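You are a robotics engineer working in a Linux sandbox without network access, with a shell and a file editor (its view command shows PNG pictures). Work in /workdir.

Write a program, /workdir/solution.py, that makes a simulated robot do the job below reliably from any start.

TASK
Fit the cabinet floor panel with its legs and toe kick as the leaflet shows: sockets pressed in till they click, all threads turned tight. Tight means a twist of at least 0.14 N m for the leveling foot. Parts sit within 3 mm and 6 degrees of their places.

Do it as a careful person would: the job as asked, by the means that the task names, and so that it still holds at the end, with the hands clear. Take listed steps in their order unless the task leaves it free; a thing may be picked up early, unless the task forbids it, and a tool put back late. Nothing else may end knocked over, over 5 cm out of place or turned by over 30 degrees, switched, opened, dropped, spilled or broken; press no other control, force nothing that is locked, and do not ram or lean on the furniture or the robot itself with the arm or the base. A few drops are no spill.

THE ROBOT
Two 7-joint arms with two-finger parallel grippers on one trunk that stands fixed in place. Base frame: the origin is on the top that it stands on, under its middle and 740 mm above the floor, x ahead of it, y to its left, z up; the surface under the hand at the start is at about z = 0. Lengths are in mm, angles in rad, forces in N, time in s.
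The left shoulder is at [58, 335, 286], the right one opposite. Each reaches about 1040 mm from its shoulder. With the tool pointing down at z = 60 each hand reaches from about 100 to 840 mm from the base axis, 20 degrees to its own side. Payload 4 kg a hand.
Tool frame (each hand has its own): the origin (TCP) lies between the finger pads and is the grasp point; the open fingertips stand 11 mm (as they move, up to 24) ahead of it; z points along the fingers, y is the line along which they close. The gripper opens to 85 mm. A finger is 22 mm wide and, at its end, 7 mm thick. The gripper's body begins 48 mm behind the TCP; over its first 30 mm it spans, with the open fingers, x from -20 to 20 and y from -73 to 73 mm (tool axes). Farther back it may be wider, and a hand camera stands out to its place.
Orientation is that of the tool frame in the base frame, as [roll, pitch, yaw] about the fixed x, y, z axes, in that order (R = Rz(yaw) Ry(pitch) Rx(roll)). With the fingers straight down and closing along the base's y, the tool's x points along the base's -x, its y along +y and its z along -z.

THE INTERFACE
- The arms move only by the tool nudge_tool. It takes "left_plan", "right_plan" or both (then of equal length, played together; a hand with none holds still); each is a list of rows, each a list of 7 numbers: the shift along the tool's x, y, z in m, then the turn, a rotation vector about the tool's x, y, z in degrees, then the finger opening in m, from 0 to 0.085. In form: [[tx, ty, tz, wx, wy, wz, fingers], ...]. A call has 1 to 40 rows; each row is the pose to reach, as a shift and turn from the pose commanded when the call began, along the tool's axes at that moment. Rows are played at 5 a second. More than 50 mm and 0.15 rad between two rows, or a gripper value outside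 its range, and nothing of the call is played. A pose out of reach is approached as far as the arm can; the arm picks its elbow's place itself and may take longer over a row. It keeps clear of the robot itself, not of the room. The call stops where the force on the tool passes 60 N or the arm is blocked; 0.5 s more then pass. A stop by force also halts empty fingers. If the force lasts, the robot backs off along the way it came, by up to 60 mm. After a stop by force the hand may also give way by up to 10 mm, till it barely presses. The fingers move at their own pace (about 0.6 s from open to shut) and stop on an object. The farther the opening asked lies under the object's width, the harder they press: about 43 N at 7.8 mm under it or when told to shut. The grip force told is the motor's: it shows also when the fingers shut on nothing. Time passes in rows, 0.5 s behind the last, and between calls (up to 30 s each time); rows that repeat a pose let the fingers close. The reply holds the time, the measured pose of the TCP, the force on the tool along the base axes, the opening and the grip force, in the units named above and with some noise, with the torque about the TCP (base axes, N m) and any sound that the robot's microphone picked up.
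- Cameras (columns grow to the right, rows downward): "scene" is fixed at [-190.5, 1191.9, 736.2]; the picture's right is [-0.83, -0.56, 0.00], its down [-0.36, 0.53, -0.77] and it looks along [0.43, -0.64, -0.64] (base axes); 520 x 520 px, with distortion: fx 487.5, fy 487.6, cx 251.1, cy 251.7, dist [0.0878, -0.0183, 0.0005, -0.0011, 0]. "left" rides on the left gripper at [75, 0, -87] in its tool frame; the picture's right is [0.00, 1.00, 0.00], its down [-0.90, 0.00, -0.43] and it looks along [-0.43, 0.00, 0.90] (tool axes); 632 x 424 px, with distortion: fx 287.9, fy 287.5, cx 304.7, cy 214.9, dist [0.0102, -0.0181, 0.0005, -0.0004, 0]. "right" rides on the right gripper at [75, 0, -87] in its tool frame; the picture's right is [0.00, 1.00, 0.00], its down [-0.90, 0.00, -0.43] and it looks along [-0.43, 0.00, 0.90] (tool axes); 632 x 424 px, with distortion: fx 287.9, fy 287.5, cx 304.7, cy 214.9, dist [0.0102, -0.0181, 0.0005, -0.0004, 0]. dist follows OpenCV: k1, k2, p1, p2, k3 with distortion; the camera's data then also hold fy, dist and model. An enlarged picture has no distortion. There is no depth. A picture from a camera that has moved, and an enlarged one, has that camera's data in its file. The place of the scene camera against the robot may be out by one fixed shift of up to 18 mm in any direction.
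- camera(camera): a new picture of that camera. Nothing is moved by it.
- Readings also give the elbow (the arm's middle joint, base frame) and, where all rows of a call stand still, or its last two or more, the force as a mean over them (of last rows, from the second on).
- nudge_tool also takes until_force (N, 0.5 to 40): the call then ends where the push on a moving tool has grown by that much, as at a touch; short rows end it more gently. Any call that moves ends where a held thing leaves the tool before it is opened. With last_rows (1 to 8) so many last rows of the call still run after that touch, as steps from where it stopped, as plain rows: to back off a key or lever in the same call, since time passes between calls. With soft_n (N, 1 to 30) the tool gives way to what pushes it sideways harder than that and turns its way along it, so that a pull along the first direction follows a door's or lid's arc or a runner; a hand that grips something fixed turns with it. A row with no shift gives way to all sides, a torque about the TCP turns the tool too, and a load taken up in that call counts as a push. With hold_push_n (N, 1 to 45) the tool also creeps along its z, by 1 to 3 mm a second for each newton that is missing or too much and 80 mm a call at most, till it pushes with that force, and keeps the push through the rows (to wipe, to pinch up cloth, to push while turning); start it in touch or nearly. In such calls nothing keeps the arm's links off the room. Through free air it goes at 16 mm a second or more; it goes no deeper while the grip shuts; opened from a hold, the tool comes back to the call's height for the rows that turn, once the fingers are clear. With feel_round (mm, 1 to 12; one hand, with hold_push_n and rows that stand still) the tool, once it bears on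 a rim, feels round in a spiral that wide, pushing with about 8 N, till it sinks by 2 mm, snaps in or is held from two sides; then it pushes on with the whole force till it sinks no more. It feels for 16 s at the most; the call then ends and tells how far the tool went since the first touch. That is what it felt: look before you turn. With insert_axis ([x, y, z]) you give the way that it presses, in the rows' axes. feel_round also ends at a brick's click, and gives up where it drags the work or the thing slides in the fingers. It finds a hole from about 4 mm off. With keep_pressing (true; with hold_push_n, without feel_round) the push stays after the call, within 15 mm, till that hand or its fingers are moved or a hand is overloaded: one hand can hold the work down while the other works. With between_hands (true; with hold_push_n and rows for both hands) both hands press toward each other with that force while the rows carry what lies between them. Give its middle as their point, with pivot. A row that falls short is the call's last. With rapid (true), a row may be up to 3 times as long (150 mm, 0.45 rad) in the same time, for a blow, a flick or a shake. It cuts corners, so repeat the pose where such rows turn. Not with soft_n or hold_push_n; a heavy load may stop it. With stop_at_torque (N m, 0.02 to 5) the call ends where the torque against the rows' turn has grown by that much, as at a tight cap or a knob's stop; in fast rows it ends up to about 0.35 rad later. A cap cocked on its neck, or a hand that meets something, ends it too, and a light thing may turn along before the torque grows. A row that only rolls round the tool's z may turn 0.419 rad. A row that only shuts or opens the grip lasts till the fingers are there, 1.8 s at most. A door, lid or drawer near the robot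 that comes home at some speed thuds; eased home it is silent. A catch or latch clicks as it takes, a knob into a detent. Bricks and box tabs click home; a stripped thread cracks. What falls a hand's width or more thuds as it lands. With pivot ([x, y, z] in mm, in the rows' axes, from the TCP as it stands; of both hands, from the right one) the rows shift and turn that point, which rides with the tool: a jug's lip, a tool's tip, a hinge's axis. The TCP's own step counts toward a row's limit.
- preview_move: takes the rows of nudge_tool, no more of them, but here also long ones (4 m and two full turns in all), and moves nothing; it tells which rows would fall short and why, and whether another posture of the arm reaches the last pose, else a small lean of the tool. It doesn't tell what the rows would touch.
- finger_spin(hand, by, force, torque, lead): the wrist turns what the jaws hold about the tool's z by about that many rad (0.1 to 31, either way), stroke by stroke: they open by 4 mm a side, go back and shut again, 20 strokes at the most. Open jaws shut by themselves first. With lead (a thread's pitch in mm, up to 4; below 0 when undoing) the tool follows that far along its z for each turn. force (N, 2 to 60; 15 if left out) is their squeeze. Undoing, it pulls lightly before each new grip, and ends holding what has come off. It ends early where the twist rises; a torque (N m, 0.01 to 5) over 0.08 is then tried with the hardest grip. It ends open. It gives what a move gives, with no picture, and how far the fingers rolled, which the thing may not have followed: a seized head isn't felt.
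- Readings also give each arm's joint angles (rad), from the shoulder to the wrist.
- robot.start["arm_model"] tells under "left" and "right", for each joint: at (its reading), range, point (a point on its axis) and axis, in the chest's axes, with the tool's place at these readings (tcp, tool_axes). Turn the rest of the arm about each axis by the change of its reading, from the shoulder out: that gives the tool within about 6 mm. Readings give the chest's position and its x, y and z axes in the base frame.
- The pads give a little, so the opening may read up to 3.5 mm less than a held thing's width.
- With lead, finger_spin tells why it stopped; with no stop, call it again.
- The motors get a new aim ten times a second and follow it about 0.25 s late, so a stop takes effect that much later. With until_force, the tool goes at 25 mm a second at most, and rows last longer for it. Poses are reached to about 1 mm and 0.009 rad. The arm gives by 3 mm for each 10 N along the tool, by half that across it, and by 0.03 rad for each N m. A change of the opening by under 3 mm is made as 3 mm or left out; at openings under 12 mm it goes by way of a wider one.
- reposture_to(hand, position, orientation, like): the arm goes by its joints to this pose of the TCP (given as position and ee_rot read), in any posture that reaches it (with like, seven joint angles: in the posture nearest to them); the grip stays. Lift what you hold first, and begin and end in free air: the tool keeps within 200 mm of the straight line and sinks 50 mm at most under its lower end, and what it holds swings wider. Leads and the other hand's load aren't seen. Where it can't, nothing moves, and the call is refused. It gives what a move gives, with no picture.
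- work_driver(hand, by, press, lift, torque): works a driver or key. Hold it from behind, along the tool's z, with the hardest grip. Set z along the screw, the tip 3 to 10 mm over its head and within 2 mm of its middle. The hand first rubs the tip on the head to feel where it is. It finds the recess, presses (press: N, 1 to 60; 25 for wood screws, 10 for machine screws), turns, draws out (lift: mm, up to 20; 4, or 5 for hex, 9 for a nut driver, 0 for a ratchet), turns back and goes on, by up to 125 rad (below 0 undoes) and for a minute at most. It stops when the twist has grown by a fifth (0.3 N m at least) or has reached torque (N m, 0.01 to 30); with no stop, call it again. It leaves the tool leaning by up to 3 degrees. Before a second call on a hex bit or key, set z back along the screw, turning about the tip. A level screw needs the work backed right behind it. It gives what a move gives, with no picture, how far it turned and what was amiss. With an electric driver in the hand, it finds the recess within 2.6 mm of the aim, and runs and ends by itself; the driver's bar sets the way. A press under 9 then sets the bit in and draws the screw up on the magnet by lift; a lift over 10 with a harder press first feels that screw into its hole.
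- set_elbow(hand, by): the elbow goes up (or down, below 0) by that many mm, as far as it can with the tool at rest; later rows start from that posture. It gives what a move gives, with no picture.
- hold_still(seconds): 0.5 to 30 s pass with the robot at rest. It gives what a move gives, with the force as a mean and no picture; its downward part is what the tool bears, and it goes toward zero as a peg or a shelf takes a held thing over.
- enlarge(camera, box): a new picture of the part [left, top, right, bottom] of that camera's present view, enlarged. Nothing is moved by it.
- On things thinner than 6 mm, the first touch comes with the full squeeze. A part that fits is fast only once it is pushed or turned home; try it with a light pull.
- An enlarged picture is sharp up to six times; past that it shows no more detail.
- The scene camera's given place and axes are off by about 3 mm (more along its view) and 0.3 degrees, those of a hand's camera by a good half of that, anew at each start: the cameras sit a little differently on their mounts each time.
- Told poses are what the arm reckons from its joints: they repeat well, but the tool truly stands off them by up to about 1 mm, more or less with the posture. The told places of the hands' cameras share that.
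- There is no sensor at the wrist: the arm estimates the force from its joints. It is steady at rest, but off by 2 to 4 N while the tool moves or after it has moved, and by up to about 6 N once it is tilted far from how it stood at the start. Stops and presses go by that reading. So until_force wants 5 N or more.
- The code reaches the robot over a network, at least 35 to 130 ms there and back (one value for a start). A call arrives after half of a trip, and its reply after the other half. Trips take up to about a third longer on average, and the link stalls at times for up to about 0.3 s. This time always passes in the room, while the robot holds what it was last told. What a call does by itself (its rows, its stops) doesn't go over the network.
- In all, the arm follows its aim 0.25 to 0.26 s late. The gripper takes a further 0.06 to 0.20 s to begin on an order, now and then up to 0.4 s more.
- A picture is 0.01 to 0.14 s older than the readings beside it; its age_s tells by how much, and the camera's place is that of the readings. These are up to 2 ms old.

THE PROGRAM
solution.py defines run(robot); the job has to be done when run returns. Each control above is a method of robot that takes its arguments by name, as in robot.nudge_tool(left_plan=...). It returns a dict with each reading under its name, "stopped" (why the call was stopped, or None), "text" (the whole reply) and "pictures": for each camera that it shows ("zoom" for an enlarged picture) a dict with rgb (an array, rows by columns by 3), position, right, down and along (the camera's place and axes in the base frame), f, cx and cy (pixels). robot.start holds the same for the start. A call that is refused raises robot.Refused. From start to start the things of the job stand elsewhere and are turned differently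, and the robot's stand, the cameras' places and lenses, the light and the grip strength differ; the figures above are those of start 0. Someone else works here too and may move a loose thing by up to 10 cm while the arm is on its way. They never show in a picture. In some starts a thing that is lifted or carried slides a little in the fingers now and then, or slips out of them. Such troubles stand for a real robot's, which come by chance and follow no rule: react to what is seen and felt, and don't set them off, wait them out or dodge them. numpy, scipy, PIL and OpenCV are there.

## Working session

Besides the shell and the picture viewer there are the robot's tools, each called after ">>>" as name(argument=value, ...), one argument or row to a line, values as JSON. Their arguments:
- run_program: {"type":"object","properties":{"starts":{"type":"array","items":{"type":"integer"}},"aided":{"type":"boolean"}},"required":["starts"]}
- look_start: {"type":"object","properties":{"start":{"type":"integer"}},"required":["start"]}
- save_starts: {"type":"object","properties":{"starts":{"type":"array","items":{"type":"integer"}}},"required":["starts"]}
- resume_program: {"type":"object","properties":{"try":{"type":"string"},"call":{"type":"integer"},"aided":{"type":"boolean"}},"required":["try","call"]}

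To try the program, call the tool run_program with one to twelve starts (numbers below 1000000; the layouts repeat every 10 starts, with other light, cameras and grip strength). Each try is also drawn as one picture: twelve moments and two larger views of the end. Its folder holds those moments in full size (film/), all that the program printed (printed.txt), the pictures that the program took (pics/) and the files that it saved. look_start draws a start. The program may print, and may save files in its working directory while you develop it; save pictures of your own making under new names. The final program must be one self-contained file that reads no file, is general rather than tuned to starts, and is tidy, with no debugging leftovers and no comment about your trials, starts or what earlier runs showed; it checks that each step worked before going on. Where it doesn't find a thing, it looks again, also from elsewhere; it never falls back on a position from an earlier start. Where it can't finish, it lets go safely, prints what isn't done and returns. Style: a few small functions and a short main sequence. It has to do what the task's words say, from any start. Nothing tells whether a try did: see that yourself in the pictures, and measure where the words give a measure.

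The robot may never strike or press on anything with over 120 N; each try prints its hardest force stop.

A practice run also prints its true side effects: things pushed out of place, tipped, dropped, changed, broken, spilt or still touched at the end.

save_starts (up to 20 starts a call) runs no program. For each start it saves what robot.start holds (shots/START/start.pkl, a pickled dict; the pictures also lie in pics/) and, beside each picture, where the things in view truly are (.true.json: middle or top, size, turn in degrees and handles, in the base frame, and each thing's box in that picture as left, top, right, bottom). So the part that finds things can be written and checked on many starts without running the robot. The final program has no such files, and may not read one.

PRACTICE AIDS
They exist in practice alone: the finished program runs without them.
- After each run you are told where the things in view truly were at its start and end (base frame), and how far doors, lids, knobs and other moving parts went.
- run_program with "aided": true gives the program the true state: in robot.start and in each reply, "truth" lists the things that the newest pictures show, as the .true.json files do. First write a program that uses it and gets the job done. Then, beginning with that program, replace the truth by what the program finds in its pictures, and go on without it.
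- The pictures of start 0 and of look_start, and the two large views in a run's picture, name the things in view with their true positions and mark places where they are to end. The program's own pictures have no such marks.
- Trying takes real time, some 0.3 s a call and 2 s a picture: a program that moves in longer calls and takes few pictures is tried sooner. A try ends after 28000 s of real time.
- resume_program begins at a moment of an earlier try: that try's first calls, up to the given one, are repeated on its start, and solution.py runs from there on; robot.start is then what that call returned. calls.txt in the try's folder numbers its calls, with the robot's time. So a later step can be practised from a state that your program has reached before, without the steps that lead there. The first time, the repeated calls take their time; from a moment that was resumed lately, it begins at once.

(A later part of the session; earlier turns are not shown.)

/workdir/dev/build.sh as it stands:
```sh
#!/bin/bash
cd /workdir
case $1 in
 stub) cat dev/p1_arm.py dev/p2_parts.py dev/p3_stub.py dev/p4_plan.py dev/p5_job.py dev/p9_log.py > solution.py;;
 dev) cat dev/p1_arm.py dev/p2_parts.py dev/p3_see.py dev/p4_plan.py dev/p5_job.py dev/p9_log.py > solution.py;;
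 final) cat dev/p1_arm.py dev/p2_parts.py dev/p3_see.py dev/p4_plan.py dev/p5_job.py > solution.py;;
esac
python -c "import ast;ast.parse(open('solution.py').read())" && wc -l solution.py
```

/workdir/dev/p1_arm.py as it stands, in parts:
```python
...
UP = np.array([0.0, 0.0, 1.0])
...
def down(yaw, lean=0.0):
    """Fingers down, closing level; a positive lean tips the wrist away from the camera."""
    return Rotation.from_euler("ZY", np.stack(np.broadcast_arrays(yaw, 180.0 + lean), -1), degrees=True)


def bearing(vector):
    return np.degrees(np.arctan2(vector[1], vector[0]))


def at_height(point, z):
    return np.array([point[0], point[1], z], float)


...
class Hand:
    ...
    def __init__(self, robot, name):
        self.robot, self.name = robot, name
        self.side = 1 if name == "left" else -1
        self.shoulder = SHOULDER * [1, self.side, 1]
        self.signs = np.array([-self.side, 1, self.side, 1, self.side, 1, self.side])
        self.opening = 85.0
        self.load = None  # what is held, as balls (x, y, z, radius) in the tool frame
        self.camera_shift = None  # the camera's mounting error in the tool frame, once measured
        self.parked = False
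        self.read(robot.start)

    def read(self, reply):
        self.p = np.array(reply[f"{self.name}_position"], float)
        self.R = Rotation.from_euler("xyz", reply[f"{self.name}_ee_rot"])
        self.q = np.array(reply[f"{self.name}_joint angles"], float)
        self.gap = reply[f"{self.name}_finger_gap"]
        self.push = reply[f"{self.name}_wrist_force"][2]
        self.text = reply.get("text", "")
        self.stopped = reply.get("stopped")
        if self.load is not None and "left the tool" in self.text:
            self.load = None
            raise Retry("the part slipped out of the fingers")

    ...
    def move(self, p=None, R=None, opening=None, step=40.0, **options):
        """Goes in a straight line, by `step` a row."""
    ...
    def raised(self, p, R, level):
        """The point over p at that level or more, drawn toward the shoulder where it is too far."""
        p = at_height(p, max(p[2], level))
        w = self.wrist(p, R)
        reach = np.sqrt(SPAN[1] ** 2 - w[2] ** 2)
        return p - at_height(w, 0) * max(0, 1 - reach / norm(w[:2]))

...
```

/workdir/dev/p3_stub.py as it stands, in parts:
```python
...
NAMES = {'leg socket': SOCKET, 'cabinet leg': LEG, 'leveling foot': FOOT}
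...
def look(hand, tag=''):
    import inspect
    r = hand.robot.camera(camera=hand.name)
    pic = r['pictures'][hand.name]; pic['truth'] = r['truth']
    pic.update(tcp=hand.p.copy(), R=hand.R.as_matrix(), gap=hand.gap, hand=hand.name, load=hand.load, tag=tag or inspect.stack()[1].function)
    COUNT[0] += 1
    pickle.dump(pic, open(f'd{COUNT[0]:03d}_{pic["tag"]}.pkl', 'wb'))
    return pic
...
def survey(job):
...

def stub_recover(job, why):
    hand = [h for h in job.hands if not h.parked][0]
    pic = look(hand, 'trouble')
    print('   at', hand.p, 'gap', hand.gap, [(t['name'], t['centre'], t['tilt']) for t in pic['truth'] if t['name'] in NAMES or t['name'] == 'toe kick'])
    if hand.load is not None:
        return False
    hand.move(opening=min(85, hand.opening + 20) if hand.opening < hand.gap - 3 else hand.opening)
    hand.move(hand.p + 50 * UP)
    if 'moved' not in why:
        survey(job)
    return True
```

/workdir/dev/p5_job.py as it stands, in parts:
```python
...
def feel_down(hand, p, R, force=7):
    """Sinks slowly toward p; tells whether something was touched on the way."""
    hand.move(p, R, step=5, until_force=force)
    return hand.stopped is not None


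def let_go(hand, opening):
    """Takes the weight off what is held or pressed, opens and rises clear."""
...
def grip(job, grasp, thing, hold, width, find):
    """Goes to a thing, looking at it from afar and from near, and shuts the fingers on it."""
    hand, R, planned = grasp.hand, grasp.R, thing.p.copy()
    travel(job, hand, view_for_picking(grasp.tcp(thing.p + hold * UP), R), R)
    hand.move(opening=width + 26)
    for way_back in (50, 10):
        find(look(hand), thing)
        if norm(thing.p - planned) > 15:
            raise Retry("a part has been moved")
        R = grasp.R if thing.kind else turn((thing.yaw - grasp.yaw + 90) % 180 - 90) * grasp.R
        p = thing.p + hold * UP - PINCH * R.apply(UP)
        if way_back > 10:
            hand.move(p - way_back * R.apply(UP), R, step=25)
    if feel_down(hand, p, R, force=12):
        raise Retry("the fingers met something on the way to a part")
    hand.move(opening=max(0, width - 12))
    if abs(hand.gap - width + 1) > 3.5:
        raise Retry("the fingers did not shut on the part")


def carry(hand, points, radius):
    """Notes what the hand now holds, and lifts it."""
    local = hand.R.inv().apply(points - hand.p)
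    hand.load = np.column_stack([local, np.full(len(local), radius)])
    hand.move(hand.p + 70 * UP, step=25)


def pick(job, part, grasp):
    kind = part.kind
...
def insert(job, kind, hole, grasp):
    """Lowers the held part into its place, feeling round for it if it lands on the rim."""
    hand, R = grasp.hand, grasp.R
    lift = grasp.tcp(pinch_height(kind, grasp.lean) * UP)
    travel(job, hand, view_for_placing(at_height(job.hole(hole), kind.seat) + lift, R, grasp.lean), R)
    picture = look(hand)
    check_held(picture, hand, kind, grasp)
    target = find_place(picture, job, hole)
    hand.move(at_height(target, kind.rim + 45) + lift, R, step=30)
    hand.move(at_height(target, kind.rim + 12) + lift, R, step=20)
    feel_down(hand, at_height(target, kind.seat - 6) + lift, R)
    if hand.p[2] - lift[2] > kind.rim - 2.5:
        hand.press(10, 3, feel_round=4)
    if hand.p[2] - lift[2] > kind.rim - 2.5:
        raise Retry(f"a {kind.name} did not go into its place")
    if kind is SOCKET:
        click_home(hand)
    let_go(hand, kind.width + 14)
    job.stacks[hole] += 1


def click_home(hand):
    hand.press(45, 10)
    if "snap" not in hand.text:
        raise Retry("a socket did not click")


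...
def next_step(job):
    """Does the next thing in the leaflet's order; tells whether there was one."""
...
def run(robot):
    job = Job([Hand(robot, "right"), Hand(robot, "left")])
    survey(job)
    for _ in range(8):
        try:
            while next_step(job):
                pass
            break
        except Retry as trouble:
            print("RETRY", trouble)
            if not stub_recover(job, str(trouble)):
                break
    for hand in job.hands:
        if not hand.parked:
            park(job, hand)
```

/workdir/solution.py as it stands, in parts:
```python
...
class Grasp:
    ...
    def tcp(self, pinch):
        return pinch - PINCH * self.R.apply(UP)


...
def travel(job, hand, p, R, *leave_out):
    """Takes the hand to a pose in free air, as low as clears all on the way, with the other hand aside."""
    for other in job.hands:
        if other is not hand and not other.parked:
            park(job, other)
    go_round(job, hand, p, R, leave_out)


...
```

View /workdir/m.png

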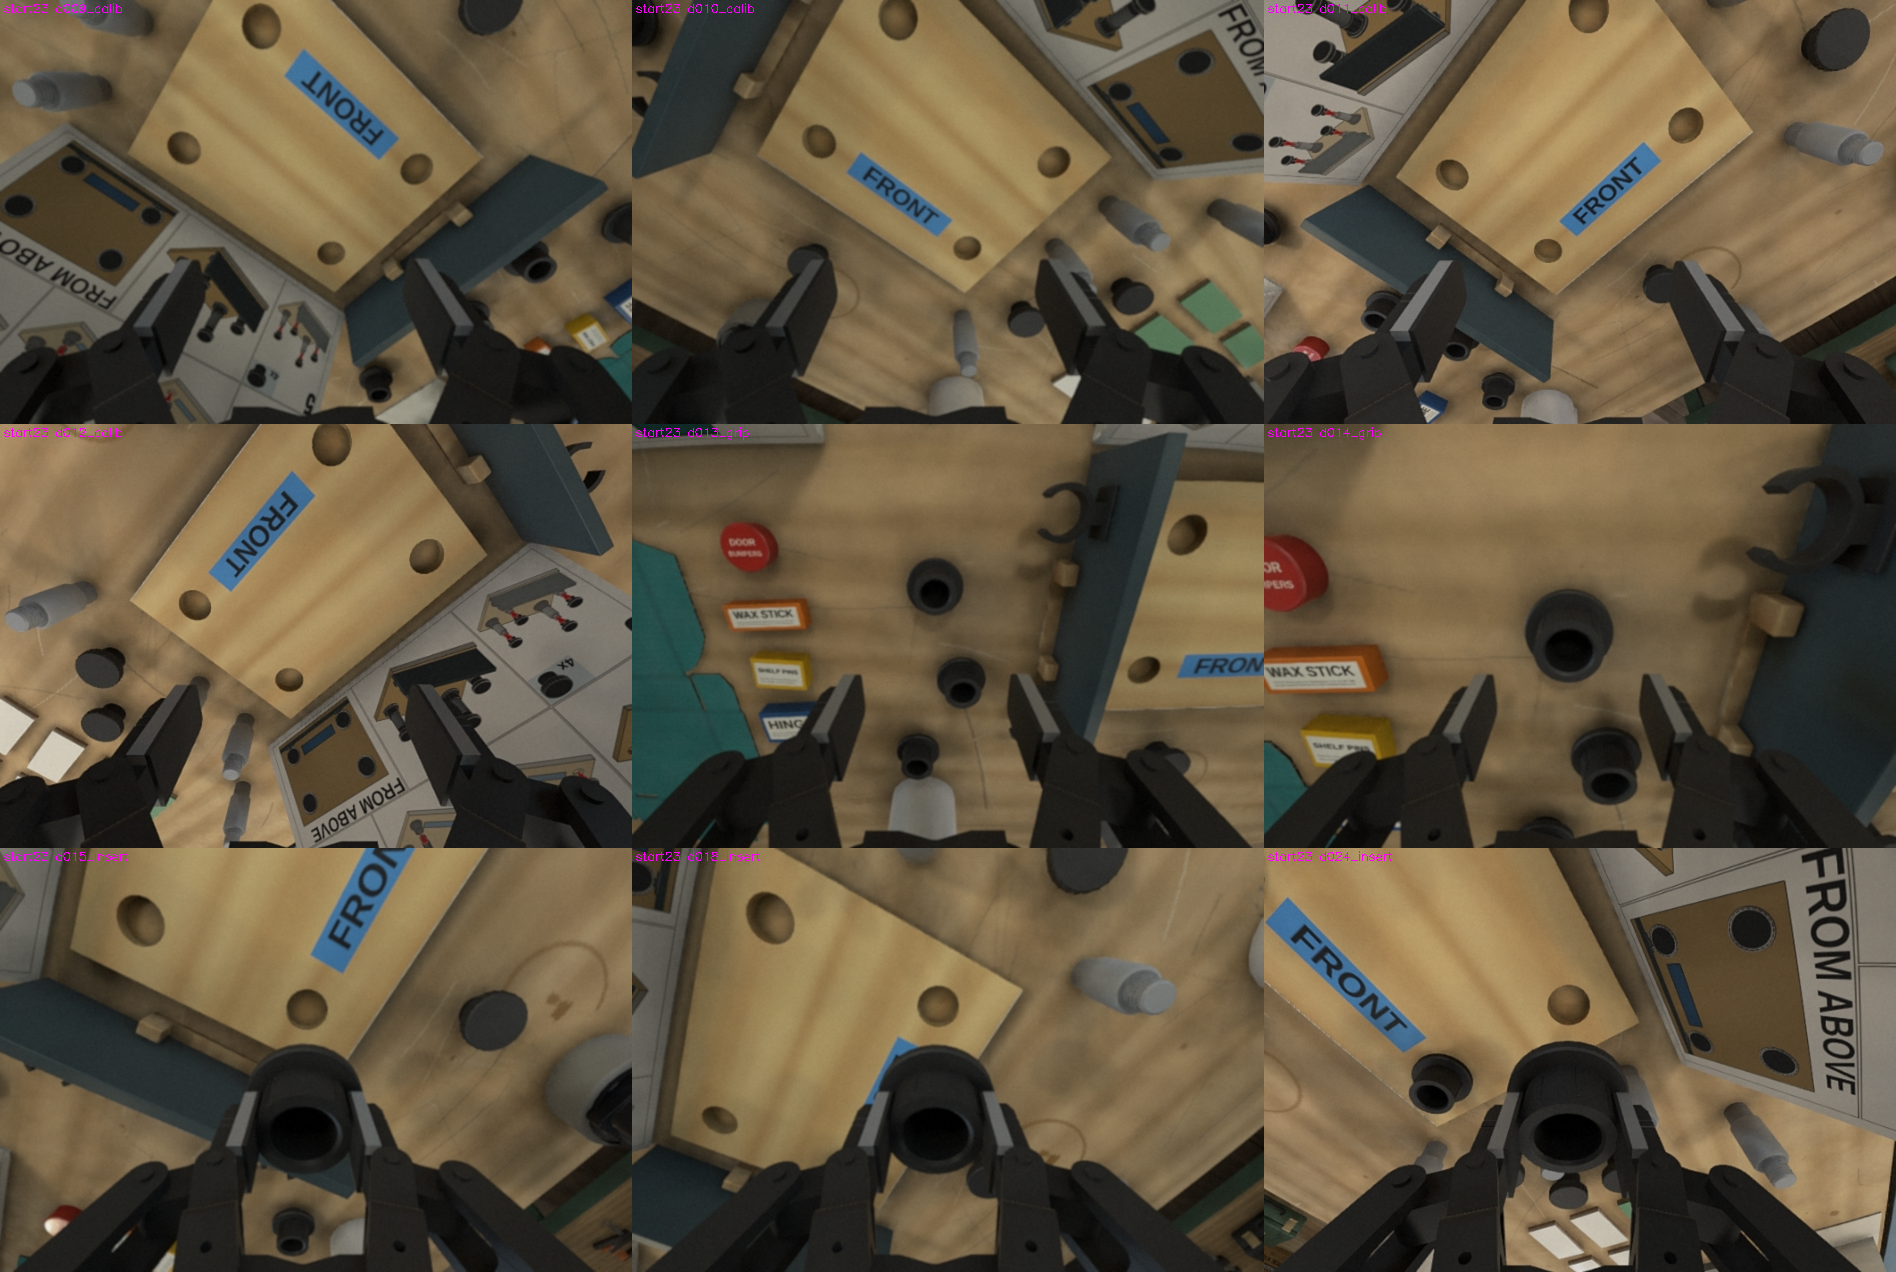

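View /workdir/m2.png

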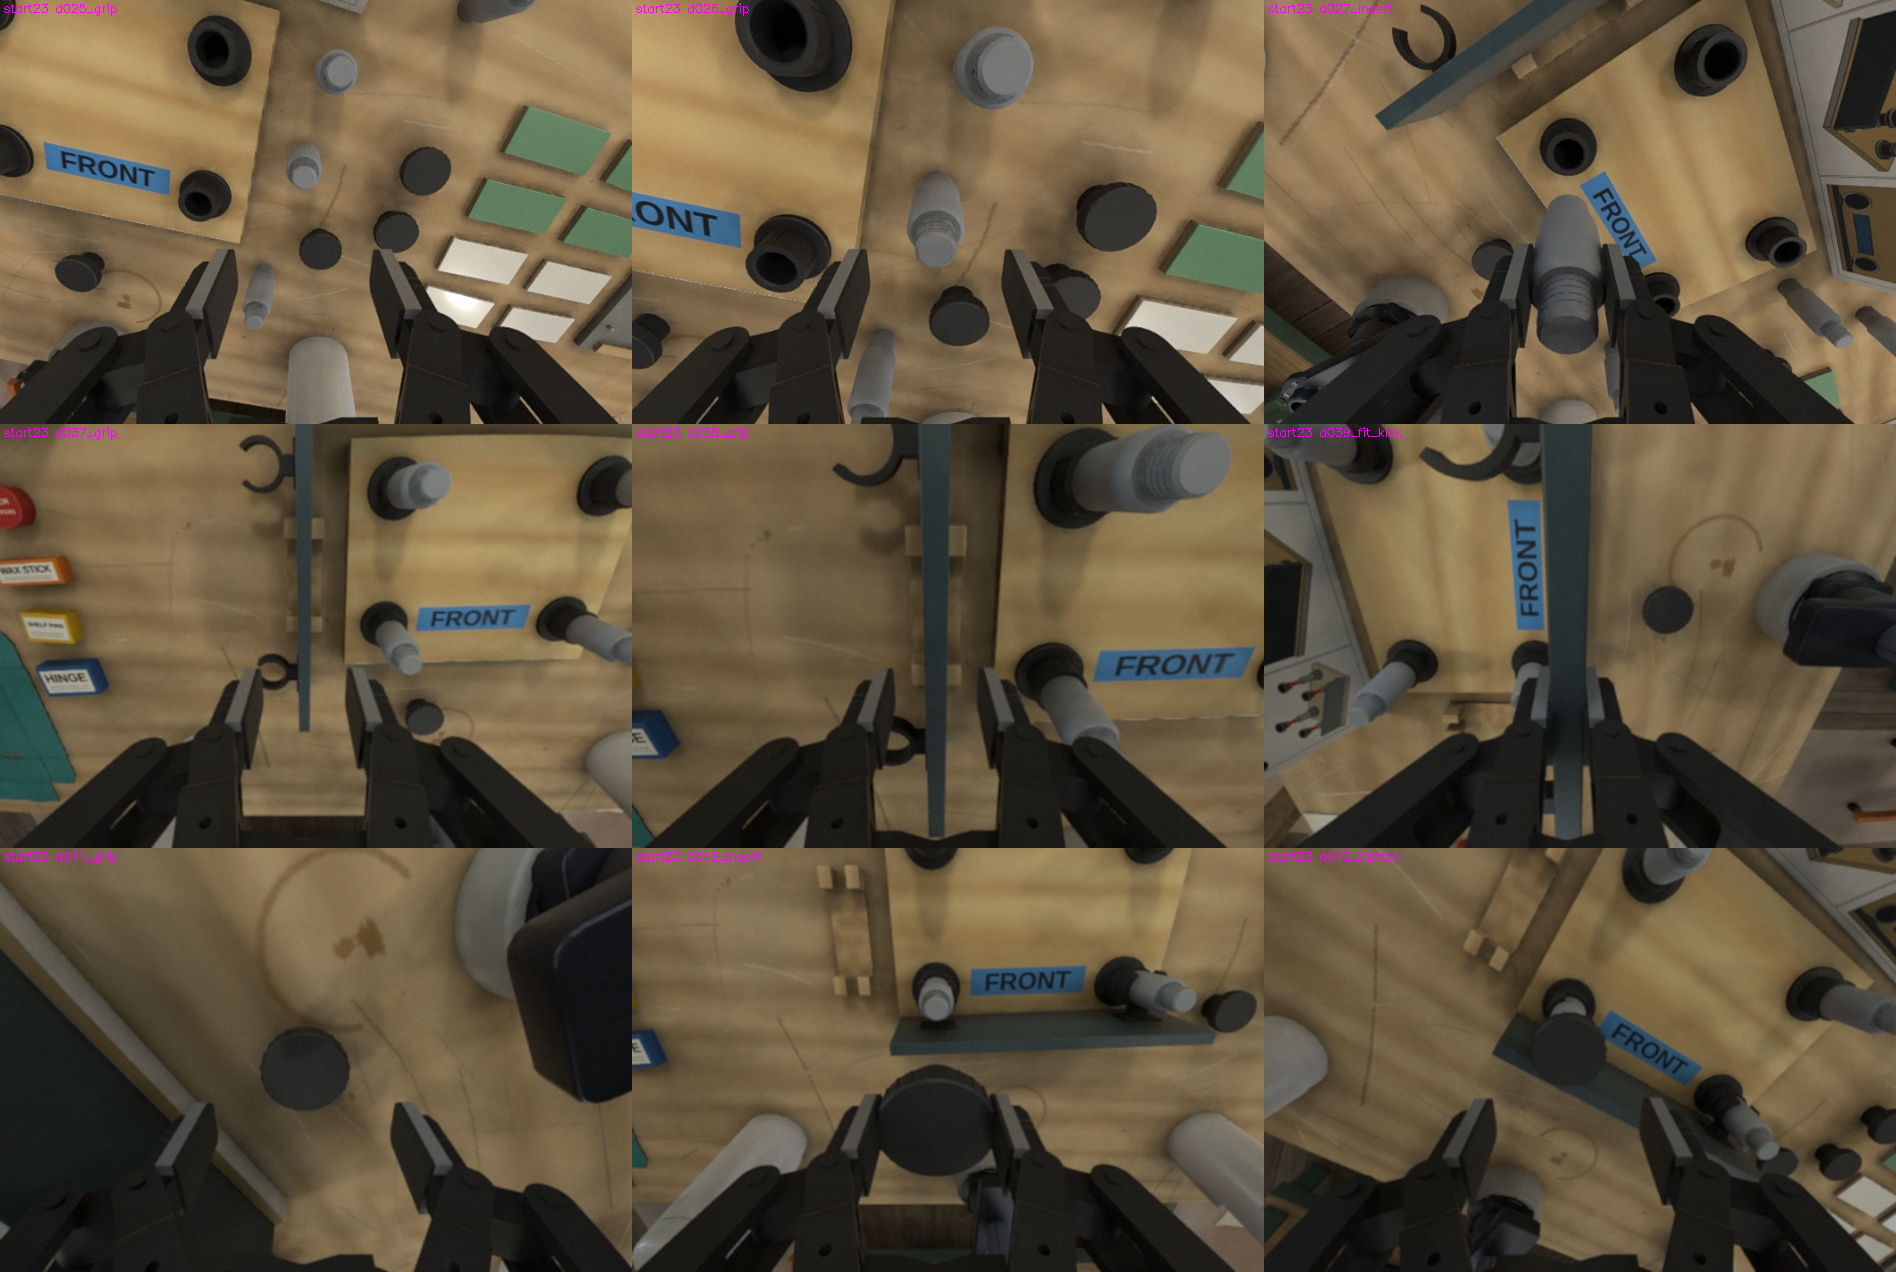

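```bash
cd /workdir; python - <<'E'
import re
s=open('dev/p1_arm.py').read()
s=s.replace('''        self.parked = False
        self.read(robot.start)''','''        self.parked = False
        self.clicked = False
        self.read(robot.start)''')
s=s.replace('''        self.stopped = reply.get("stopped")
''','''        self.stopped = reply.get("stopped")
        self.clicked |= "snap" in self.text
''')
open('dev/p1_arm.py','w').write(s)
s=open('dev/p5_job.py').read()
s=s.replace('''    feel_down(hand, at_height(target, kind.seat - 6) + lift, R)
''','''    hand.clicked = False
    feel_down(hand, at_height(target, kind.seat - 6) + lift, R)
''')
s=s.replace('''    if "snap" not in hand.text:
''','''    if not hand.clicked:
''')
s=s.replace('''    hand.move(hand.p + 70 * UP, step=25)

''','''    hand.move(hand.p + 70 * UP, step=25)
    stub_lifted(hand)

''')
s=s.replace('''    look(hand)
    p, R = put.tcp(pinch), put.R''','''    stub_lifted(hand, 'fit_kick')
    p, R = put.tcp(pinch), put.R''')
s=s.replace('''            while next_step(job):
                pass
''','''            while next_step(job):
                pass
            stub_final(job)
''')
open('dev/p5_job.py','w').write(s)
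s=open('dev/p3_stub.py').read()
s=s[:s.index('def stub_recover')]+'''
def stub_lifted(hand, tag='lift'):
    pic = look(hand, tag)
    c = [t for t in pic['truth'] if t['name'] in NAMES or t['name'] == 'toe kick']
    t = min(c, key=lambda t: norm(np.array(t['centre']) - hand.p))
    print('   ', tag, t['name'], 'centre in tool', hand.R.inv().apply(np.array(t['centre']) - hand.p), 'tilt', t['tilt'], 'yaw', t['yaw'], 'gap', hand.gap)

def stub_final(job):
    hand = [h for h in job.hands if not h.parked][0]
    az = bearing(job.panel.p - hand.shoulder)
    p = hand.raised(job.panel.p, down(0), 300)
    travel(job, hand, p, down(az + 180)); look(hand, 'final')

def stub_recover(job, why):
    hand = [h for h in job.hands if not h.parked][0]
    pic = look(hand, 'trouble')
    print('   at', hand.p, 'gap', hand.gap, [(t['name'], t['centre'], t['tilt']) for t in pic['truth'] if t['name'] in NAMES or t['name'] == 'toe kick'])
    if hand.load is not None:
        let_go(hand, 70)
        return False
    hand.move(opening=min(85, hand.opening + 20) if hand.opening < hand.gap - 3 else hand.opening)
    hand.move(hand.p + 50 * UP)
    if 'moved' not in why:
        survey(job)
        if len(job.loose) + sum(job.stacks) < 12: return False
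    return True
'''
open('dev/p3_stub.py','w').write(s)
E
dev/build.sh stub; cat >> solution.py <<'E'
def tighten(job, hole):
    job.tight.add(hole)
E
python - <<'E'
import json
for s in range(10):
    T={}
    for c in ('scene','left','right'):
        for t in json.load(open(f'/workdir/shots/{s}/pics/000_{c}.true.json'))['things']: T[t['name'],tuple(t['centre'])]=t
    print(s,[(t['name'],t['centre'],t['yaw']) for t in T.values() if t['name'] in('leaflet','cabinet floor panel','toe kick')])
E
```

```text
720 solution.py
0 [('cabinet floor panel', [256.0, 536.0, 10.0], -88.0), ('toe kick', [300.0, 749.0, 52.0], 0.0), ('leaflet', [554.0, 520.0, 133.0], -90.0)]
1 [('cabinet floor panel', [342.0, 93.0, 10.0], -92.0), ('toe kick', [350.0, 299.0, 52.0], 0.0), ('leaflet', [604.0, 715.0, 133.0], -90.0)]
2 [('cabinet floor panel', [317.0, -6.0, 10.0], -91.0), ('toe kick', [350.0, 199.0, 52.0], 0.0), ('leaflet', [604.0, -30.0, 133.0], -90.0), ('leaflet', [604.0, 615.0, 133.0], -90.0)]
3 [('cabinet floor panel', [364.0, -22.0, 10.0], -89.0), ('toe kick', [350.0, 199.0, 52.0], 0.0), ('leaflet', [604.0, -30.0, 133.0], -90.0)]
4 [('cabinet floor panel', [355.0, -42.0, 10.0], -83.0), ('toe kick', [350.0, 199.0, 52.0], 0.0), ('leaflet', [604.0, -30.0, 133.0], -90.0)]
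5 [('cabinet floor panel', [339.0, -61.0, 10.0], -90.0), ('toe kick', [350.0, 199.0, 52.0], 0.0), ('leaflet', [604.0, -30.0, 133.0], -90.0)]
6 [('cabinet floor panel', [333.0, 199.0, 10.0], -91.0), ('toe kick', [350.0, 399.0, 52.0], 0.0), ('leaflet', [604.0, 170.0, 133.0], -90.0)]
7 [('cabinet floor panel', [320.0, 167.0, 10.0], -89.0), ('toe kick', [350.0, 399.0, 52.0], 0.0), ('leaflet', [604.0, 170.0, 133.0], -90.0)]
8 [('cabinet floor panel', [308.0, 377.0, 10.0], -93.0), ('toe kick', [335.0, 584.0, 46.0], 180.0), ('leaflet', [604.0, 370.0, 133.0], -90.0)]
9 [('cabinet floor panel', [364.0, -23.0, 10.0], -93.0), ('toe kick', [350.0, 199.0, 52.0], 0.0), ('leaflet', [604.0, -30.0, 133.0], -90.0)]
```

>>> run_program(
  starts=[31,32,34,35,36,37,39,30,38,33],
  aided=true,
)

```text
start 31: the program ran to its end; ended at 172 s after 65 calls; force stops 0; side effects: none; picture: runs/022_start31/film.png
truly, at the start (base frame, mm): cabinet floor panel middle [342.0, 93.0, 10.0], turned -92.0 degrees; cabinet leg middle [125.0, 48.0, 47.0], turned -108.0 degrees; cabinet leg middle [382.0, -270.0, 47.0], turned -125.0 degrees; cabinet leg middle [210.0, -259.0, 47.0], turned 54.0 degrees; cabinet leg middle [564.0, -250.0, 47.0], turned 47.0 degrees; toe kick middle [350.0, 299.0, 52.0], turned 0.0 degrees; leg socket middle [569.0, 337.0, 21.0], turned -106.0 degrees; leveling foot middle [126.0, -186.0, 16.0], turned -57.0 degrees; leg socket middle [170.0, 432.0, 21.0], turned -172.0 degrees; leveling foot middle [113.0, -50.0, 16.0], turned 137.0 degrees; leg socket middle [456.0, 446.0, 21.0], turned -55.0 degrees; leveling foot middle [444.0, -147.0, 16.0], turned -63.0 degrees; leg socket middle [283.0, 470.0, 21.0], turned 112.0 degrees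; leveling foot middle [301.0, -180.0, 16.0], turned -136.0 degrees; bumper tin middle [425.0, 585.0, 10.0], turned -90.0 degrees; wax carton middle [357.0, 585.0, 9.0], turned -88.0 degrees
truly, at the end (base frame, mm): cabinet floor panel middle [342.0, 93.0, 10.0], turned -92.0 degrees; cabinet leg middle [125.0, 48.0, 47.0], turned -108.0 degrees; cabinet leg middle [382.0, -270.0, 47.0], turned -125.0 degrees; cabinet leg middle [210.0, -259.0, 47.0], turned 54.0 degrees; cabinet leg middle [564.0, -250.0, 47.0], turned 47.0 degrees; toe kick middle [350.0, 299.0, 52.0], turned 0.0 degrees; leg socket middle [569.0, 337.0, 21.0], turned -106.0 degrees; leveling foot middle [126.0, -186.0, 16.0], turned -57.0 degrees; leg socket middle [170.0, 432.0, 21.0], turned -172.0 degrees; leveling foot middle [113.0, -50.0, 16.0], turned 137.0 degrees; leg socket middle [456.0, 446.0, 21.0], turned -55.0 degrees; leveling foot middle [444.0, -147.0, 16.0], turned -63.0 degrees; leg socket middle [270.0, 97.0, 44.0], turned 48.0 degrees; leveling foot middle [301.0, -180.0, 16.0], turned -136.0 degrees; teal box middle [140.0, 800.0, 2.0], turned -90.0 degrees; teal box right side middle [140.0, 679.0, 2.0], turned to 0.0 degrees (shut 90.0, open 0.0)
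truly, parts that move: teal box right side turns from 90 (shut) to 0 (open) degrees: 0 at the start, 0 to 0 on the way, 0 at the end; teal box lid turns from 90 (shut) to 0 (open) degrees: 0 at the start, 0 to 0 on the way, 0 at the end; teal box back wall turns from 90 (shut) to 0 (open) degrees: -0 at the start, -0 to -0 on the way, -0 at the end
found [('leg', array([125.,  48.])), ('leg', array([ 382., -270.])), ('leg', array([ 210., -259.])), ('leg', array([ 564., -250.])), ('socket', array([569., 337.])), ('foot', array([ 126., -186.])), ('socket', array([170., 432.])), ('foot', array([113., -50.])), ('socket', array([456., 446.])), ('foot', array([ 444., -147.])), ('socket', array([283., 470.])), ('foot', array([ 301., -180.]))] Placed(p=array([342.,  93.,   0.]), yaw=-92.0, kind=None) Placed(p=array([350. , 274.7,   6. ]), yaw=0.0, kind=None) [(593.0, 48.0, 133.0)]
[97s 68r] plan_part socket [283. 470.   0.] left yaw -150 lean 0 cost 1.5 -> 1 left yaw 120 lean 0 cost 1.5
    lift leg socket centre in tool [-0.6 -0.1 22. ] tilt 0 yaw 112.0 gap 38.4
RETRY the part slipped out of the fingers
   at [300.7  36.9 201.1] gap 26.4 [('cabinet leg', [125.0, 48.0, 47.0], 0), ('cabinet leg', [382.0, -270.0, 47.0], 0), ('cabinet leg', [210.0, -259.0, 47.0], 0), ('cabinet leg', [564.0, -250.0, 47.0], 0), ('toe kick', [350.0, 299.0, 52.0], 0), ('leg socket', [569.0, 337.0, 21.0], 0), ('leveling foot', [126.0, -186.0, 16.0], 0), ('leg socket', [170.0, 432.0, 21.0], 0), ('leveling foot', [113.0, -50.0, 16.0], 0), ('leg socket', [456.0, 446.0, 21.0], 0), ('leveling foot', [444.0, -147.0, 16.0], 0), ('leg socket', [270.0, 97.0, 44.0], 109), ('leveling foot', [301.0, -180.0, 16.0], 0)]
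   LYING {'name': 'leg socket', 'centre': [270.0, 97.0, 44.0], 'size': [56.0, 56.0, 41.0], 'yaw': 48.0, 'tilt': 109, 'foot_top_z': [8.0, 81.0]}
found [('leg', array([125.,  48.])), ('leg', array([ 382., -270.])), ('leg', array([ 210., -259.])), ('leg', array([ 564., -250.])), ('socket', array([569., 337.])), ('foot', array([ 126., -186.])), ('socket', array([170., 432.])), ('foot', array([113., -50.])), ('socket', array([456., 446.])), ('foot', array([ 444., -147.])), ('foot', array([ 301., -180.]))] Placed(p=array([342.,  93.,   0.]), yaw=-92.0, kind=None) Placed(p=array([350. , 274.7,   6. ]), yaw=0.0, kind=None) [(593.0, 48.0, 133.0)]

start 32: the program ran to its end; ended at 497 s after 277 calls; force stops 0; side effects: none; picture: runs/022_start32/film.png
truly, at the start (base frame, mm): cabinet floor panel middle [317.0, -6.0, 10.0], turned -91.0 degrees; cabinet leg middle [339.0, -395.0, 47.0], turned 149.0 degrees; cabinet leg middle [148.0, -111.0, 47.0], turned -30.0 degrees; cabinet leg middle [471.0, 27.0, 47.0], turned 9.0 degrees; cabinet leg middle [211.0, -223.0, 47.0], turned 140.0 degrees; toe kick middle [350.0, 199.0, 52.0], turned 0.0 degrees; leg socket middle [176.0, 344.0, 21.0], turned 140.0 degrees; leveling foot middle [191.0, -335.0, 16.0], turned -164.0 degrees; leg socket middle [381.0, 296.0, 21.0], turned -25.0 degrees; leveling foot middle [324.0, -263.0, 16.0], turned -81.0 degrees; leg socket middle [481.0, 290.0, 21.0], turned -155.0 degrees; leveling foot middle [457.0, -276.0, 16.0], turned -111.0 degrees; leg socket middle [420.0, 385.0, 21.0], turned -105.0 degrees; leveling foot middle [418.0, -376.0, 16.0], turned -161.0 degrees; bumper tin middle [425.0, 485.0, 10.0], turned -90.0 degrees; wax carton middle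 [357.0, 485.0, 9.0], turned -88.0 degrees
truly, at the end (base frame, mm): cabinet floor panel middle [317.0, -6.0, 10.0], turned -91.0 degrees; cabinet leg middle [249.0, -111.0, 72.0], turned -151.0 degrees; cabinet leg middle [395.0, 98.0, 72.0], turned -14.0 degrees; cabinet leg middle [253.0, 100.0, 72.0], turned 128.0 degrees; cabinet leg middle [391.0, -113.0, 72.0], turned 155.0 degrees; toe kick middle [237.0, -5.0, 65.0], turned -91.0 degrees; leg socket middle [391.0, -112.0, 29.0], turned -175.0 degrees; leveling foot middle [395.0, 98.0, 129.0], turned -148.0 degrees; leg socket middle [253.0, 100.0, 29.0], turned -99.0 degrees; leveling foot middle [249.0, -111.0, 129.0], turned -96.0 degrees; leg socket middle [395.0, 97.0, 29.0], turned 85.0 degrees; leveling foot middle [391.0, -113.0, 129.0], turned -141.0 degrees; leg socket middle [249.0, -110.0, 29.0], turned -165.0 degrees; leveling foot middle [253.0, 100.0, 129.0], turned -160.0 degrees; teal box middle [140.0, 700.0, 2.0], turned -90.0 degrees; teal box left side middle [140.0, 821.0, 2.0], turned to 0.0 degrees (shut 90.0, open 0.0)
truly, parts that move: teal box left side turns from 90 (shut) to 0 (open) degrees: 0 at the start, 0 to 0 on the way, 0 at the end; teal box right lid wing turns from 90 (shut) to 0 (open) degrees: 0 at the start, 0 to 0 on the way, 0 at the end; teal box left lid wing turns from 90 (shut) to 0 (open) degrees: 0 at the start, 0 to 0 on the way, 0 at the end
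cost 2.8 -> 3 left yaw 120 lean 0 cost 1.3
    lift cabinet leg centre in tool [-0.7  1.1 28.6] tilt 0 yaw 139.0 gap 31.1
   held leg off [-0.4  2.   0.3] tilt 0 gap 31.1
[316s 272r] plan_part leg [471.  27.   0.] left yaw 15 lean 0 cost 5.6 -> 0 left yaw 135 lean 0 cost 0.0
    lift cabinet leg centre in tool [ 1.  -0.6 28.6] tilt 0 yaw 8.0 gap 31.7
   held leg off [ 0.2  0.9 -0.5] tilt 0 gap 31.7
[346s 300r] plan_kick left yaw 180 lean 0 cost 2.2 -> left yaw 89 lean 0 cost 0.2
    lift toe kick centre in tool [  0.6 -23.4  37. ] tilt 0 yaw 0.0 gap 12.1
    fit_kick toe kick centre in tool [  0.9 -23.3  36.5] tilt 1 yaw -91.0 gap 12.1
[370s 325r] plan_part foot [ 457. -276.    0.] right yaw -120 lean 0 cost 2.7 -> 3 right yaw -150 lean 0 cost 1.5
    lift leveling foot centre in tool [ 0.4  1.  20.8] tilt 0 yaw -111.0 gap 49.1
   held foot off [-0.3 -0.3 -0. ] tilt 0 gap 49.1
[402s 351r] plan_part foot [ 324. -263.    0.] right yaw -165 lean 0 cost 0.0 -> 1 right yaw -180 lean 0 cost 1.3
    lift leveling foot centre in tool [-0.5  0.5 21.7] tilt 0 yaw -81.0 gap 49.7
   held foot off [ 0.4 -0.6 -0.9] tilt 0 gap 49.7
[422s 369r] plan_part foot [ 418. -376.    0.] right yaw -180 lean 0 cost 0.0 -> 0 right yaw -180 lean 0 cost 1.9
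   !! part moved leveling foot [ 418. -376.    0.] [ 381. -325.    0.] 0
RETRY a part has been moved
   at [ 417.2 -375.7   87. ] gap 76.0 [('cabinet leg', [249.0, -111.0, 72.0], 0), ('cabinet leg', [395.0, 97.0, 72.0], 0), ('cabinet leg', [253.0, 99.0, 72.0], 0), ('cabinet leg', [391.0, -113.0, 72.0], 0), ('toe kick', [237.0, -6.0, 65.0], 0), ('leg socket', [391.0, -112.0, 29.0], 0), ('leveling foot', [191.0, -335.0, 16.0], 0), ('leg socket', [253.0, 100.0, 29.0], 0), ('leveling foot', [249.0, -111.0, 129.0], 0), ('leg socket', [395.0, 97.0, 29.0], 0), ('leveling foot', [391.0, -113.0, 129.0], 0), ('leg socket', [249.0, -110.0, 29.0], 0), ('leveling foot', [379.0, -322.0, 16.0], 0)]
[431s 378r] plan_part foot [ 381. -325.    0.] right yaw -180 lean 0 cost 0.0 -> 0 right yaw -180 lean 0 cost 1.9
   !! part moved leveling foot [ 381. -325.    0.] [ 379. -322.    0.] 0
    lift leveling foot centre in tool [ 0.1 -0.3 20.9] tilt 0 yaw -160.0 gap 49.7
   held foot off [-0.3  0.1 -0. ] tilt 0 gap 49.7
[453s 398r] plan_part foot [ 191. -335.    0.] left yaw 135 lean 0 cost 8.1 -> 2 left yaw 150 lean 0 cost 1.5
    lift leveling foot centre in tool [-0.4  1.4 20.2] tilt 0 yaw -164.0 gap 49.7
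   held foot off [0.1 1.  0.3] tilt 1 gap 49.7

start 34: the program ran to its end; ended at 477 s after 253 calls; force stops 0; side effects: none; picture: runs/022_start34/film.png
truly, at the start (base frame, mm): cabinet floor panel middle [355.0, -42.0, 10.0], turned -83.0 degrees; cabinet leg middle [105.0, -179.0, 47.0], turned 24.0 degrees; cabinet leg middle [478.0, -369.0, 47.0], turned 155.0 degrees; cabinet leg middle [180.0, -160.0, 47.0], turned 149.0 degrees; cabinet leg middle [156.0, -276.0, 47.0], turned 10.0 degrees; toe kick middle [350.0, 199.0, 52.0], turned 0.0 degrees; leg socket middle [355.0, 360.0, 21.0], turned -14.0 degrees; leveling foot middle [222.0, -280.0, 16.0], turned -19.0 degrees; leg socket middle [113.0, 194.0, 21.0], turned -170.0 degrees; leveling foot middle [402.0, -303.0, 16.0], turned 93.0 degrees; leg socket middle [432.0, 279.0, 21.0], turned 5.0 degrees; leveling foot middle [325.0, -290.0, 16.0], turned 119.0 degrees; leg socket middle [458.0, 360.0, 21.0], turned 87.0 degrees; leveling foot middle [328.0, -381.0, 16.0], turned 110.0 degrees; leaflet middle [604.0, -30.0, 133.0], turned -90.0 degrees; bumper tin middle [425.0, 485.0, 10.0], turned -90.0 degrees
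truly, at the end (base frame, mm): cabinet floor panel middle [355.0, -42.0, 10.0], turned -83.0 degrees; cabinet leg middle [418.0, 71.0, 72.0], turned 145.0 degrees; cabinet leg middle [444.0, -137.0, 72.0], turned -171.0 degrees; cabinet leg middle [303.0, -155.0, 72.0], turned 163.0 degrees; cabinet leg middle [277.0, 54.0, 72.0], turned -35.0 degrees; toe kick middle [277.0, -52.0, 65.0], turned -83.0 degrees; leg socket middle [418.0, 71.0, 29.0], turned -60.0 degrees; leveling foot middle [222.0, -280.0, 16.0], turned -19.0 degrees; leg socket middle [443.0, -138.0, 29.0], turned 65.0 degrees; leveling foot middle [425.0, -253.0, 16.0], turned 112.0 degrees; leg socket middle [302.0, -154.0, 29.0], turned -11.0 degrees; leveling foot middle [325.0, -290.0, 16.0], turned 119.0 degrees; leg socket middle [277.0, 54.0, 29.0], turned -19.0 degrees; leveling foot middle [444.0, -137.0, 129.0], turned 176.0 degrees; teal box middle [140.0, 700.0, 2.0], turned -90.0 degrees; teal box left side middle [140.0, 821.0, 2.0], turned to 0.0 degrees (shut 90.0, open 0.0)
truly, parts that move: teal box back wall turns from 90 (shut) to 0 (open) degrees: -0 at the start, -0 to -0 on the way, -0 at the end; teal box right side turns from 90 (shut) to 0 (open) degrees: 0 at the start, 0 to 0 on the way, 0 at the end; teal box front wall turns from 90 (shut) to 0 (open) degrees: -0 at the start, -0 to -0 on the way, -0 at the end; teal box right lid wing turns from 90 (shut) to 0 (open) degrees: 0 at the start, 0 to 0 on the way, 0 at the end; teal box lid turns from 90 (shut) to 0 (open) degrees: 0 at the start, 0 to 0 on the way, 0 at the end; teal box left lid wing turns from 90 (shut) to 0 (open) degrees: 0 at the start, 0 to 0 on the way, 0 at the end; teal box left side turns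 from 90 (shut) to 0 (open) degrees: 0 at the start, 0 to 0 on the way, 0 at the end
f [ 0.3  0.6 -1.4] tilt 1 gap 32.0
[300s 253r] plan_part leg [ 156. -276.    0.] left yaw -180 lean -8 cost 11.2 -> 0 left yaw 135 lean -8 cost 4.7
    lift cabinet leg centre in tool [ 1.5 -0.2 28.1] tilt 0 yaw 10.0 gap 31.7
   held leg off [ 1.9 -0.6 -0.2] tilt 1 gap 31.7
[334s 281r] plan_kick left yaw 180 lean 0 cost 0.2 -> left yaw 97 lean 0 cost 0.1
    lift toe kick centre in tool [  0.1 -24.3  37.2] tilt 0 yaw 0.0 gap 12.0
    fit_kick toe kick centre in tool [ -0.  -25.   37.6] tilt 1 yaw -83.0 gap 12.0
[358s 305r] plan_part foot [ 402. -303.    0.] right yaw -180 lean 0 cost 1.5 -> 3 right yaw -150 lean 0 cost 1.5
    lift leveling foot centre in tool [-1.2  0.1 21.2] tilt 0 yaw 93.0 gap 49.6
RETRY the part slipped out of the fingers
   at [ 432.7 -247.5  160.7] gap 38.4 [('cabinet leg', [418.0, 72.0, 72.0], 0), ('cabinet leg', [443.0, -137.0, 72.0], 0), ('cabinet leg', [303.0, -154.0, 72.0], 0), ('cabinet leg', [277.0, 55.0, 72.0], 0), ('toe kick', [277.0, -52.0, 65.0], 0), ('leg socket', [418.0, 72.0, 29.0], 0), ('leveling foot', [222.0, -280.0, 16.0], 0), ('leg socket', [443.0, -137.0, 29.0], 0), ('leveling foot', [425.0, -253.0, 16.0], 1), ('leg socket', [302.0, -154.0, 29.0], 0), ('leveling foot', [325.0, -290.0, 16.0], 0), ('leg socket', [277.0, 54.0, 29.0], 0), ('leveling foot', [328.0, -381.0, 16.0], 0)]
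found [('foot', array([ 222., -280.])), ('foot', array([ 425., -253.])), ('foot', array([ 325., -290.])), ('foot', array([ 328., -381.]))] Placed(p=array([355., -42.,   0.]), yaw=-83.0, kind=None) Placed(p=array([252.9, -55. ,  19. ]), yaw=-83.0, kind=None) [(604.0, -890.0, 133.0)]
[427s 353r] plan_part foot [ 328. -381.    0.] right yaw 135 lean 0 cost 1.9 -> 3 right yaw -150 lean 0 cost 1.5
    lift leveling foot centre in tool [-0.4  0.7 21.5] tilt 0 yaw 110.0 gap 49.6
   held foot off [ 1.1  0.3 -1.4] tilt 0 gap 49.3
RETRY a foot did not go into its place
   at [ 444.3 -136.4  156. ] gap 48.8 [('cabinet leg', [418.0, 71.0, 72.0], 0), ('cabinet leg', [444.0, -137.0, 72.0], 0), ('cabinet leg', [303.0, -155.0, 72.0], 0), ('cabinet leg', [277.0, 54.0, 72.0], 0), ('toe kick', [277.0, -52.0, 65.0], 0), ('leg socket', [418.0, 71.0, 29.0], 0), ('leveling foot', [222.0, -280.0, 16.0], 0), ('leg socket', [443.0, -138.0, 29.0], 0), ('leveling foot', [425.0, -253.0, 16.0], 0), ('leg socket', [302.0, -154.0, 29.0], 0), ('leveling foot', [325.0, -290.0, 16.0], 0), ('leg socket', [277.0, 54.0, 29.0], 0), ('leveling foot', [444.0, -137.0, 129.0], 0)]

start 35: the program ran to its end; ended at 462 s after 266 calls; force stops 0; side effects: none; picture: runs/022_start35/film.png
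truly, at the start (base frame, mm): cabinet floor panel middle [339.0, -61.0, 10.0], turned -90.0 degrees; cabinet leg middle [337.0, -308.0, 47.0], turned -17.0 degrees; cabinet leg middle [261.0, -305.0, 47.0], turned -103.0 degrees; cabinet leg middle [202.0, -374.0, 47.0], turned 72.0 degrees; cabinet leg middle [434.0, -253.0, 47.0], turned 136.0 degrees; toe kick middle [350.0, 199.0, 52.0], turned 0.0 degrees; leg socket middle [177.0, 322.0, 21.0], turned 149.0 degrees; leveling foot middle [155.0, -151.0, 16.0], turned 107.0 degrees; leg socket middle [145.0, -18.0, 21.0], turned 25.0 degrees; leveling foot middle [367.0, -376.0, 16.0], turned 105.0 degrees; leg socket middle [334.0, 338.0, 21.0], turned 150.0 degrees; leveling foot middle [65.0, -160.0, 16.0], turned -153.0 degrees; leg socket middle [542.0, 308.0, 21.0], turned 165.0 degrees; leveling foot middle [530.0, -335.0, 16.0], turned -56.0 degrees; leaflet middle [604.0, -30.0, 133.0], turned -90.0 degrees; wall tile middle [455.0, -483.0, 5.0], turned -89.0 degrees
truly, at the end (base frame, mm): cabinet floor panel middle [339.0, -61.0, 10.0], turned -90.0 degrees; cabinet leg middle [415.0, 45.0, 72.0], turned 43.0 degrees; cabinet leg middle [415.0, -166.0, 72.0], turned -72.0 degrees; cabinet leg middle [274.0, -166.0, 72.0], turned 132.0 degrees; cabinet leg middle [273.0, 44.0, 72.0], turned -149.0 degrees; toe kick middle [260.0, -62.0, 65.0], turned -90.0 degrees; leg socket middle [415.0, -166.0, 29.0], turned -151.0 degrees; leveling foot middle [415.0, 45.0, 129.0], turned -132.0 degrees; leg socket middle [273.0, -166.0, 29.0], turned 39.0 degrees; leveling foot middle [415.0, -166.0, 129.0], turned 150.0 degrees; leg socket middle [415.0, 44.0, 29.0], turned 106.0 degrees; leveling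 foot middle [273.0, 44.0, 129.0], turned -17.0 degrees; leg socket middle [273.0, 44.0, 29.0], turned 90.0 degrees; leveling foot middle [274.0, -166.0, 129.0], turned -71.0 degrees; teal box middle [140.0, 700.0, 2.0], turned -90.0 degrees; teal box left side middle [140.0, 821.0, 2.0], turned to 0.0 degrees (shut 90.0, open 0.0)
truly, parts that move: teal box right side turns from 90 (shut) to 0 (open) degrees: 0 at the start, 0 to 0 on the way, 0 at the end; teal box front wall turns from 90 (shut) to 0 (open) degrees: -0 at the start, -0 to -0 on the way, -0 at the end; teal box right lid wing turns from 90 (shut) to 0 (open) degrees: 0 at the start, 0 to 0 on the way, 0 at the end; teal box lid turns from 90 (shut) to 0 (open) degrees: 0 at the start, 0 to 0 on the way, 0 at the end; teal box left lid wing turns from 90 (shut) to 0 (open) degrees: 0 at the start, 0 to 0 on the way, 0 at the end; teal box back wall turns from 90 (shut) to 0 (open) degrees: -0 at the start, -0 to -0 on the way, -0 at the end; teal box right front ear turns from 90 (shut) to 0 (open) degrees: -0 at the start, -0 to -0 on the way, -0 at the end; teal box left side turns from 90 (shut) to 0 (open) degrees: 0 at the start, 0 to 0 on the way, 0 at the end
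6] tilt 0 yaw 165.0 gap 38.8
   held socket off [ 0.5 -0.1 -0.7] tilt 0 gap 38.8
[186s 156r] plan_part socket [177. 322.   0.] right yaw -180 lean -8 cost 12.6 -> 3 right yaw -120 lean -8 cost 5.0
    lift leg socket centre in tool [ 1.8 -0.6 22.7] tilt 0 yaw 149.0 gap 38.8
   held socket off [-0.4  0.1  0.4] tilt 0 gap 38.8
[236s 198r] plan_part leg [ 434. -253.    0.] right yaw 165 lean 0 cost 0.2 -> 0 right yaw -120 lean 0 cost 0.0
    lift cabinet leg centre in tool [ 0.3 -0.2 29.4] tilt 0 yaw 136.0 gap 31.6
   held leg off [ 0.1  0.1 -0.3] tilt 0 gap 31.6
[258s 217r] plan_part leg [ 337. -308.    0.] right yaw 165 lean 0 cost 0.2 -> 2 right yaw -135 lean 0 cost 0.0
    lift cabinet leg centre in tool [ 1.1  0.  28.7] tilt 0 yaw -17.0 gap 32.0
   held leg off [-0.7  0.6  0.2] tilt 0 gap 32.0
[279s 238r] plan_part leg [ 261. -305.    0.] right yaw -180 lean -8 cost 3.2 -> 3 right yaw -150 lean -8 cost 3.2
    lift cabinet leg centre in tool [ 2.5 -0.4 28.8] tilt 0 yaw -102.0 gap 31.3
   held leg off [ 0.1 -0.1 -0.5] tilt 1 gap 31.3
[299s 258r] plan_part leg [ 202. -374.    0.] left yaw 60 lean 8 cost 11.6 -> 1 left yaw 120 lean 8 cost 4.7
    lift cabinet leg centre in tool [-2.2 -0.  27.9] tilt 1 yaw 72.0 gap 31.3
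   held leg off [-0.2  0.5  0.6] tilt 1 gap 31.3
[331s 287r] plan_kick left yaw 180 lean 0 cost 0.2 -> left yaw 90 lean 0 cost 0.2
    lift toe kick centre in tool [  0.8 -24.2  38.8] tilt 0 yaw 0.0 gap 12.1
    fit_kick toe kick centre in tool [  0.2 -24.8  38.5] tilt 0 yaw -90.0 gap 12.1
[354s 310r] plan_part foot [  65. -160.    0.] left yaw 45 lean 0 cost 0.6 -> 0 left yaw -180 lean 0 cost 1.4
    lift leveling foot centre in tool [-0.5 -0.6 22.3] tilt 0 yaw -152.0 gap 49.6
   held foot off [ 0.4  0.  -0.9] tilt 0 gap 49.6
[376s 331r] plan_part foot [ 155. -151.    0.] left yaw 15 lean 0 cost 2.3 -> 2 left yaw 135 lean 0 cost 0.0
    lift leveling foot centre in tool [-0.  -0.7 21.5] tilt 0 yaw 107.0 gap 49.6
   held foot off [-0.3  0.  -0.4] tilt 0 gap 49.6
[404s 355r] plan_part foot [ 367. -376.    0.] right yaw 165 lean 0 cost 1.5 -> 3 right yaw -150 lean 0 cost 1.5
    lift leveling foot centre in tool [ 0.2  0.2 21.3] tilt 0 yaw 105.0 gap 49.6
   held foot off [ 0.5 -0.2 -0.2] tilt 0 gap 49.6
[432s 379r] plan_part foot [ 530. -335.    0.] right yaw -165 lean 0 cost 0.1 -> 1 right yaw -180 lean 0 cost 0.9
    lift leveling foot centre in tool [-0.2 -0.2 20.9] tilt 0 yaw -56.0 gap 49.6
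   held foot off [ 0.6 -0.2 -0.2] tilt 0 gap 49.6

start 36: the program ran to its end; ended at 461 s after 271 calls; force stops 0; side effects: none; picture: runs/022_start36/film.png
truly, at the start (base frame, mm): cabinet floor panel middle [333.0, 199.0, 10.0], turned -91.0 degrees; cabinet leg middle [127.0, 192.0, 47.0], turned 7.0 degrees; cabinet leg middle [430.0, -32.0, 47.0], turned 51.0 degrees; cabinet leg middle [244.0, 2.0, 47.0], turned 29.0 degrees; cabinet leg middle [328.0, -39.0, 47.0], turned 95.0 degrees; toe kick middle [350.0, 399.0, 52.0], turned 0.0 degrees; leg socket middle [278.0, 516.0, 21.0], turned 178.0 degrees; leveling foot middle [103.0, -162.0, 16.0], turned -63.0 degrees; leg socket middle [401.0, 594.0, 21.0], turned 7.0 degrees; leveling foot middle [249.0, -139.0, 16.0], turned 161.0 degrees; leg socket middle [397.0, 479.0, 21.0], turned -180.0 degrees; leveling foot middle [108.0, 14.0, 16.0], turned -23.0 degrees; leg socket middle [504.0, 534.0, 21.0], turned -116.0 degrees; leveling foot middle [592.0, -103.0, 16.0], turned 28.0 degrees; wax carton middle [357.0, 685.0, 9.0], turned -88.0 degrees; bumper tin middle [425.0, 685.0, 10.0], turned -90.0 degrees
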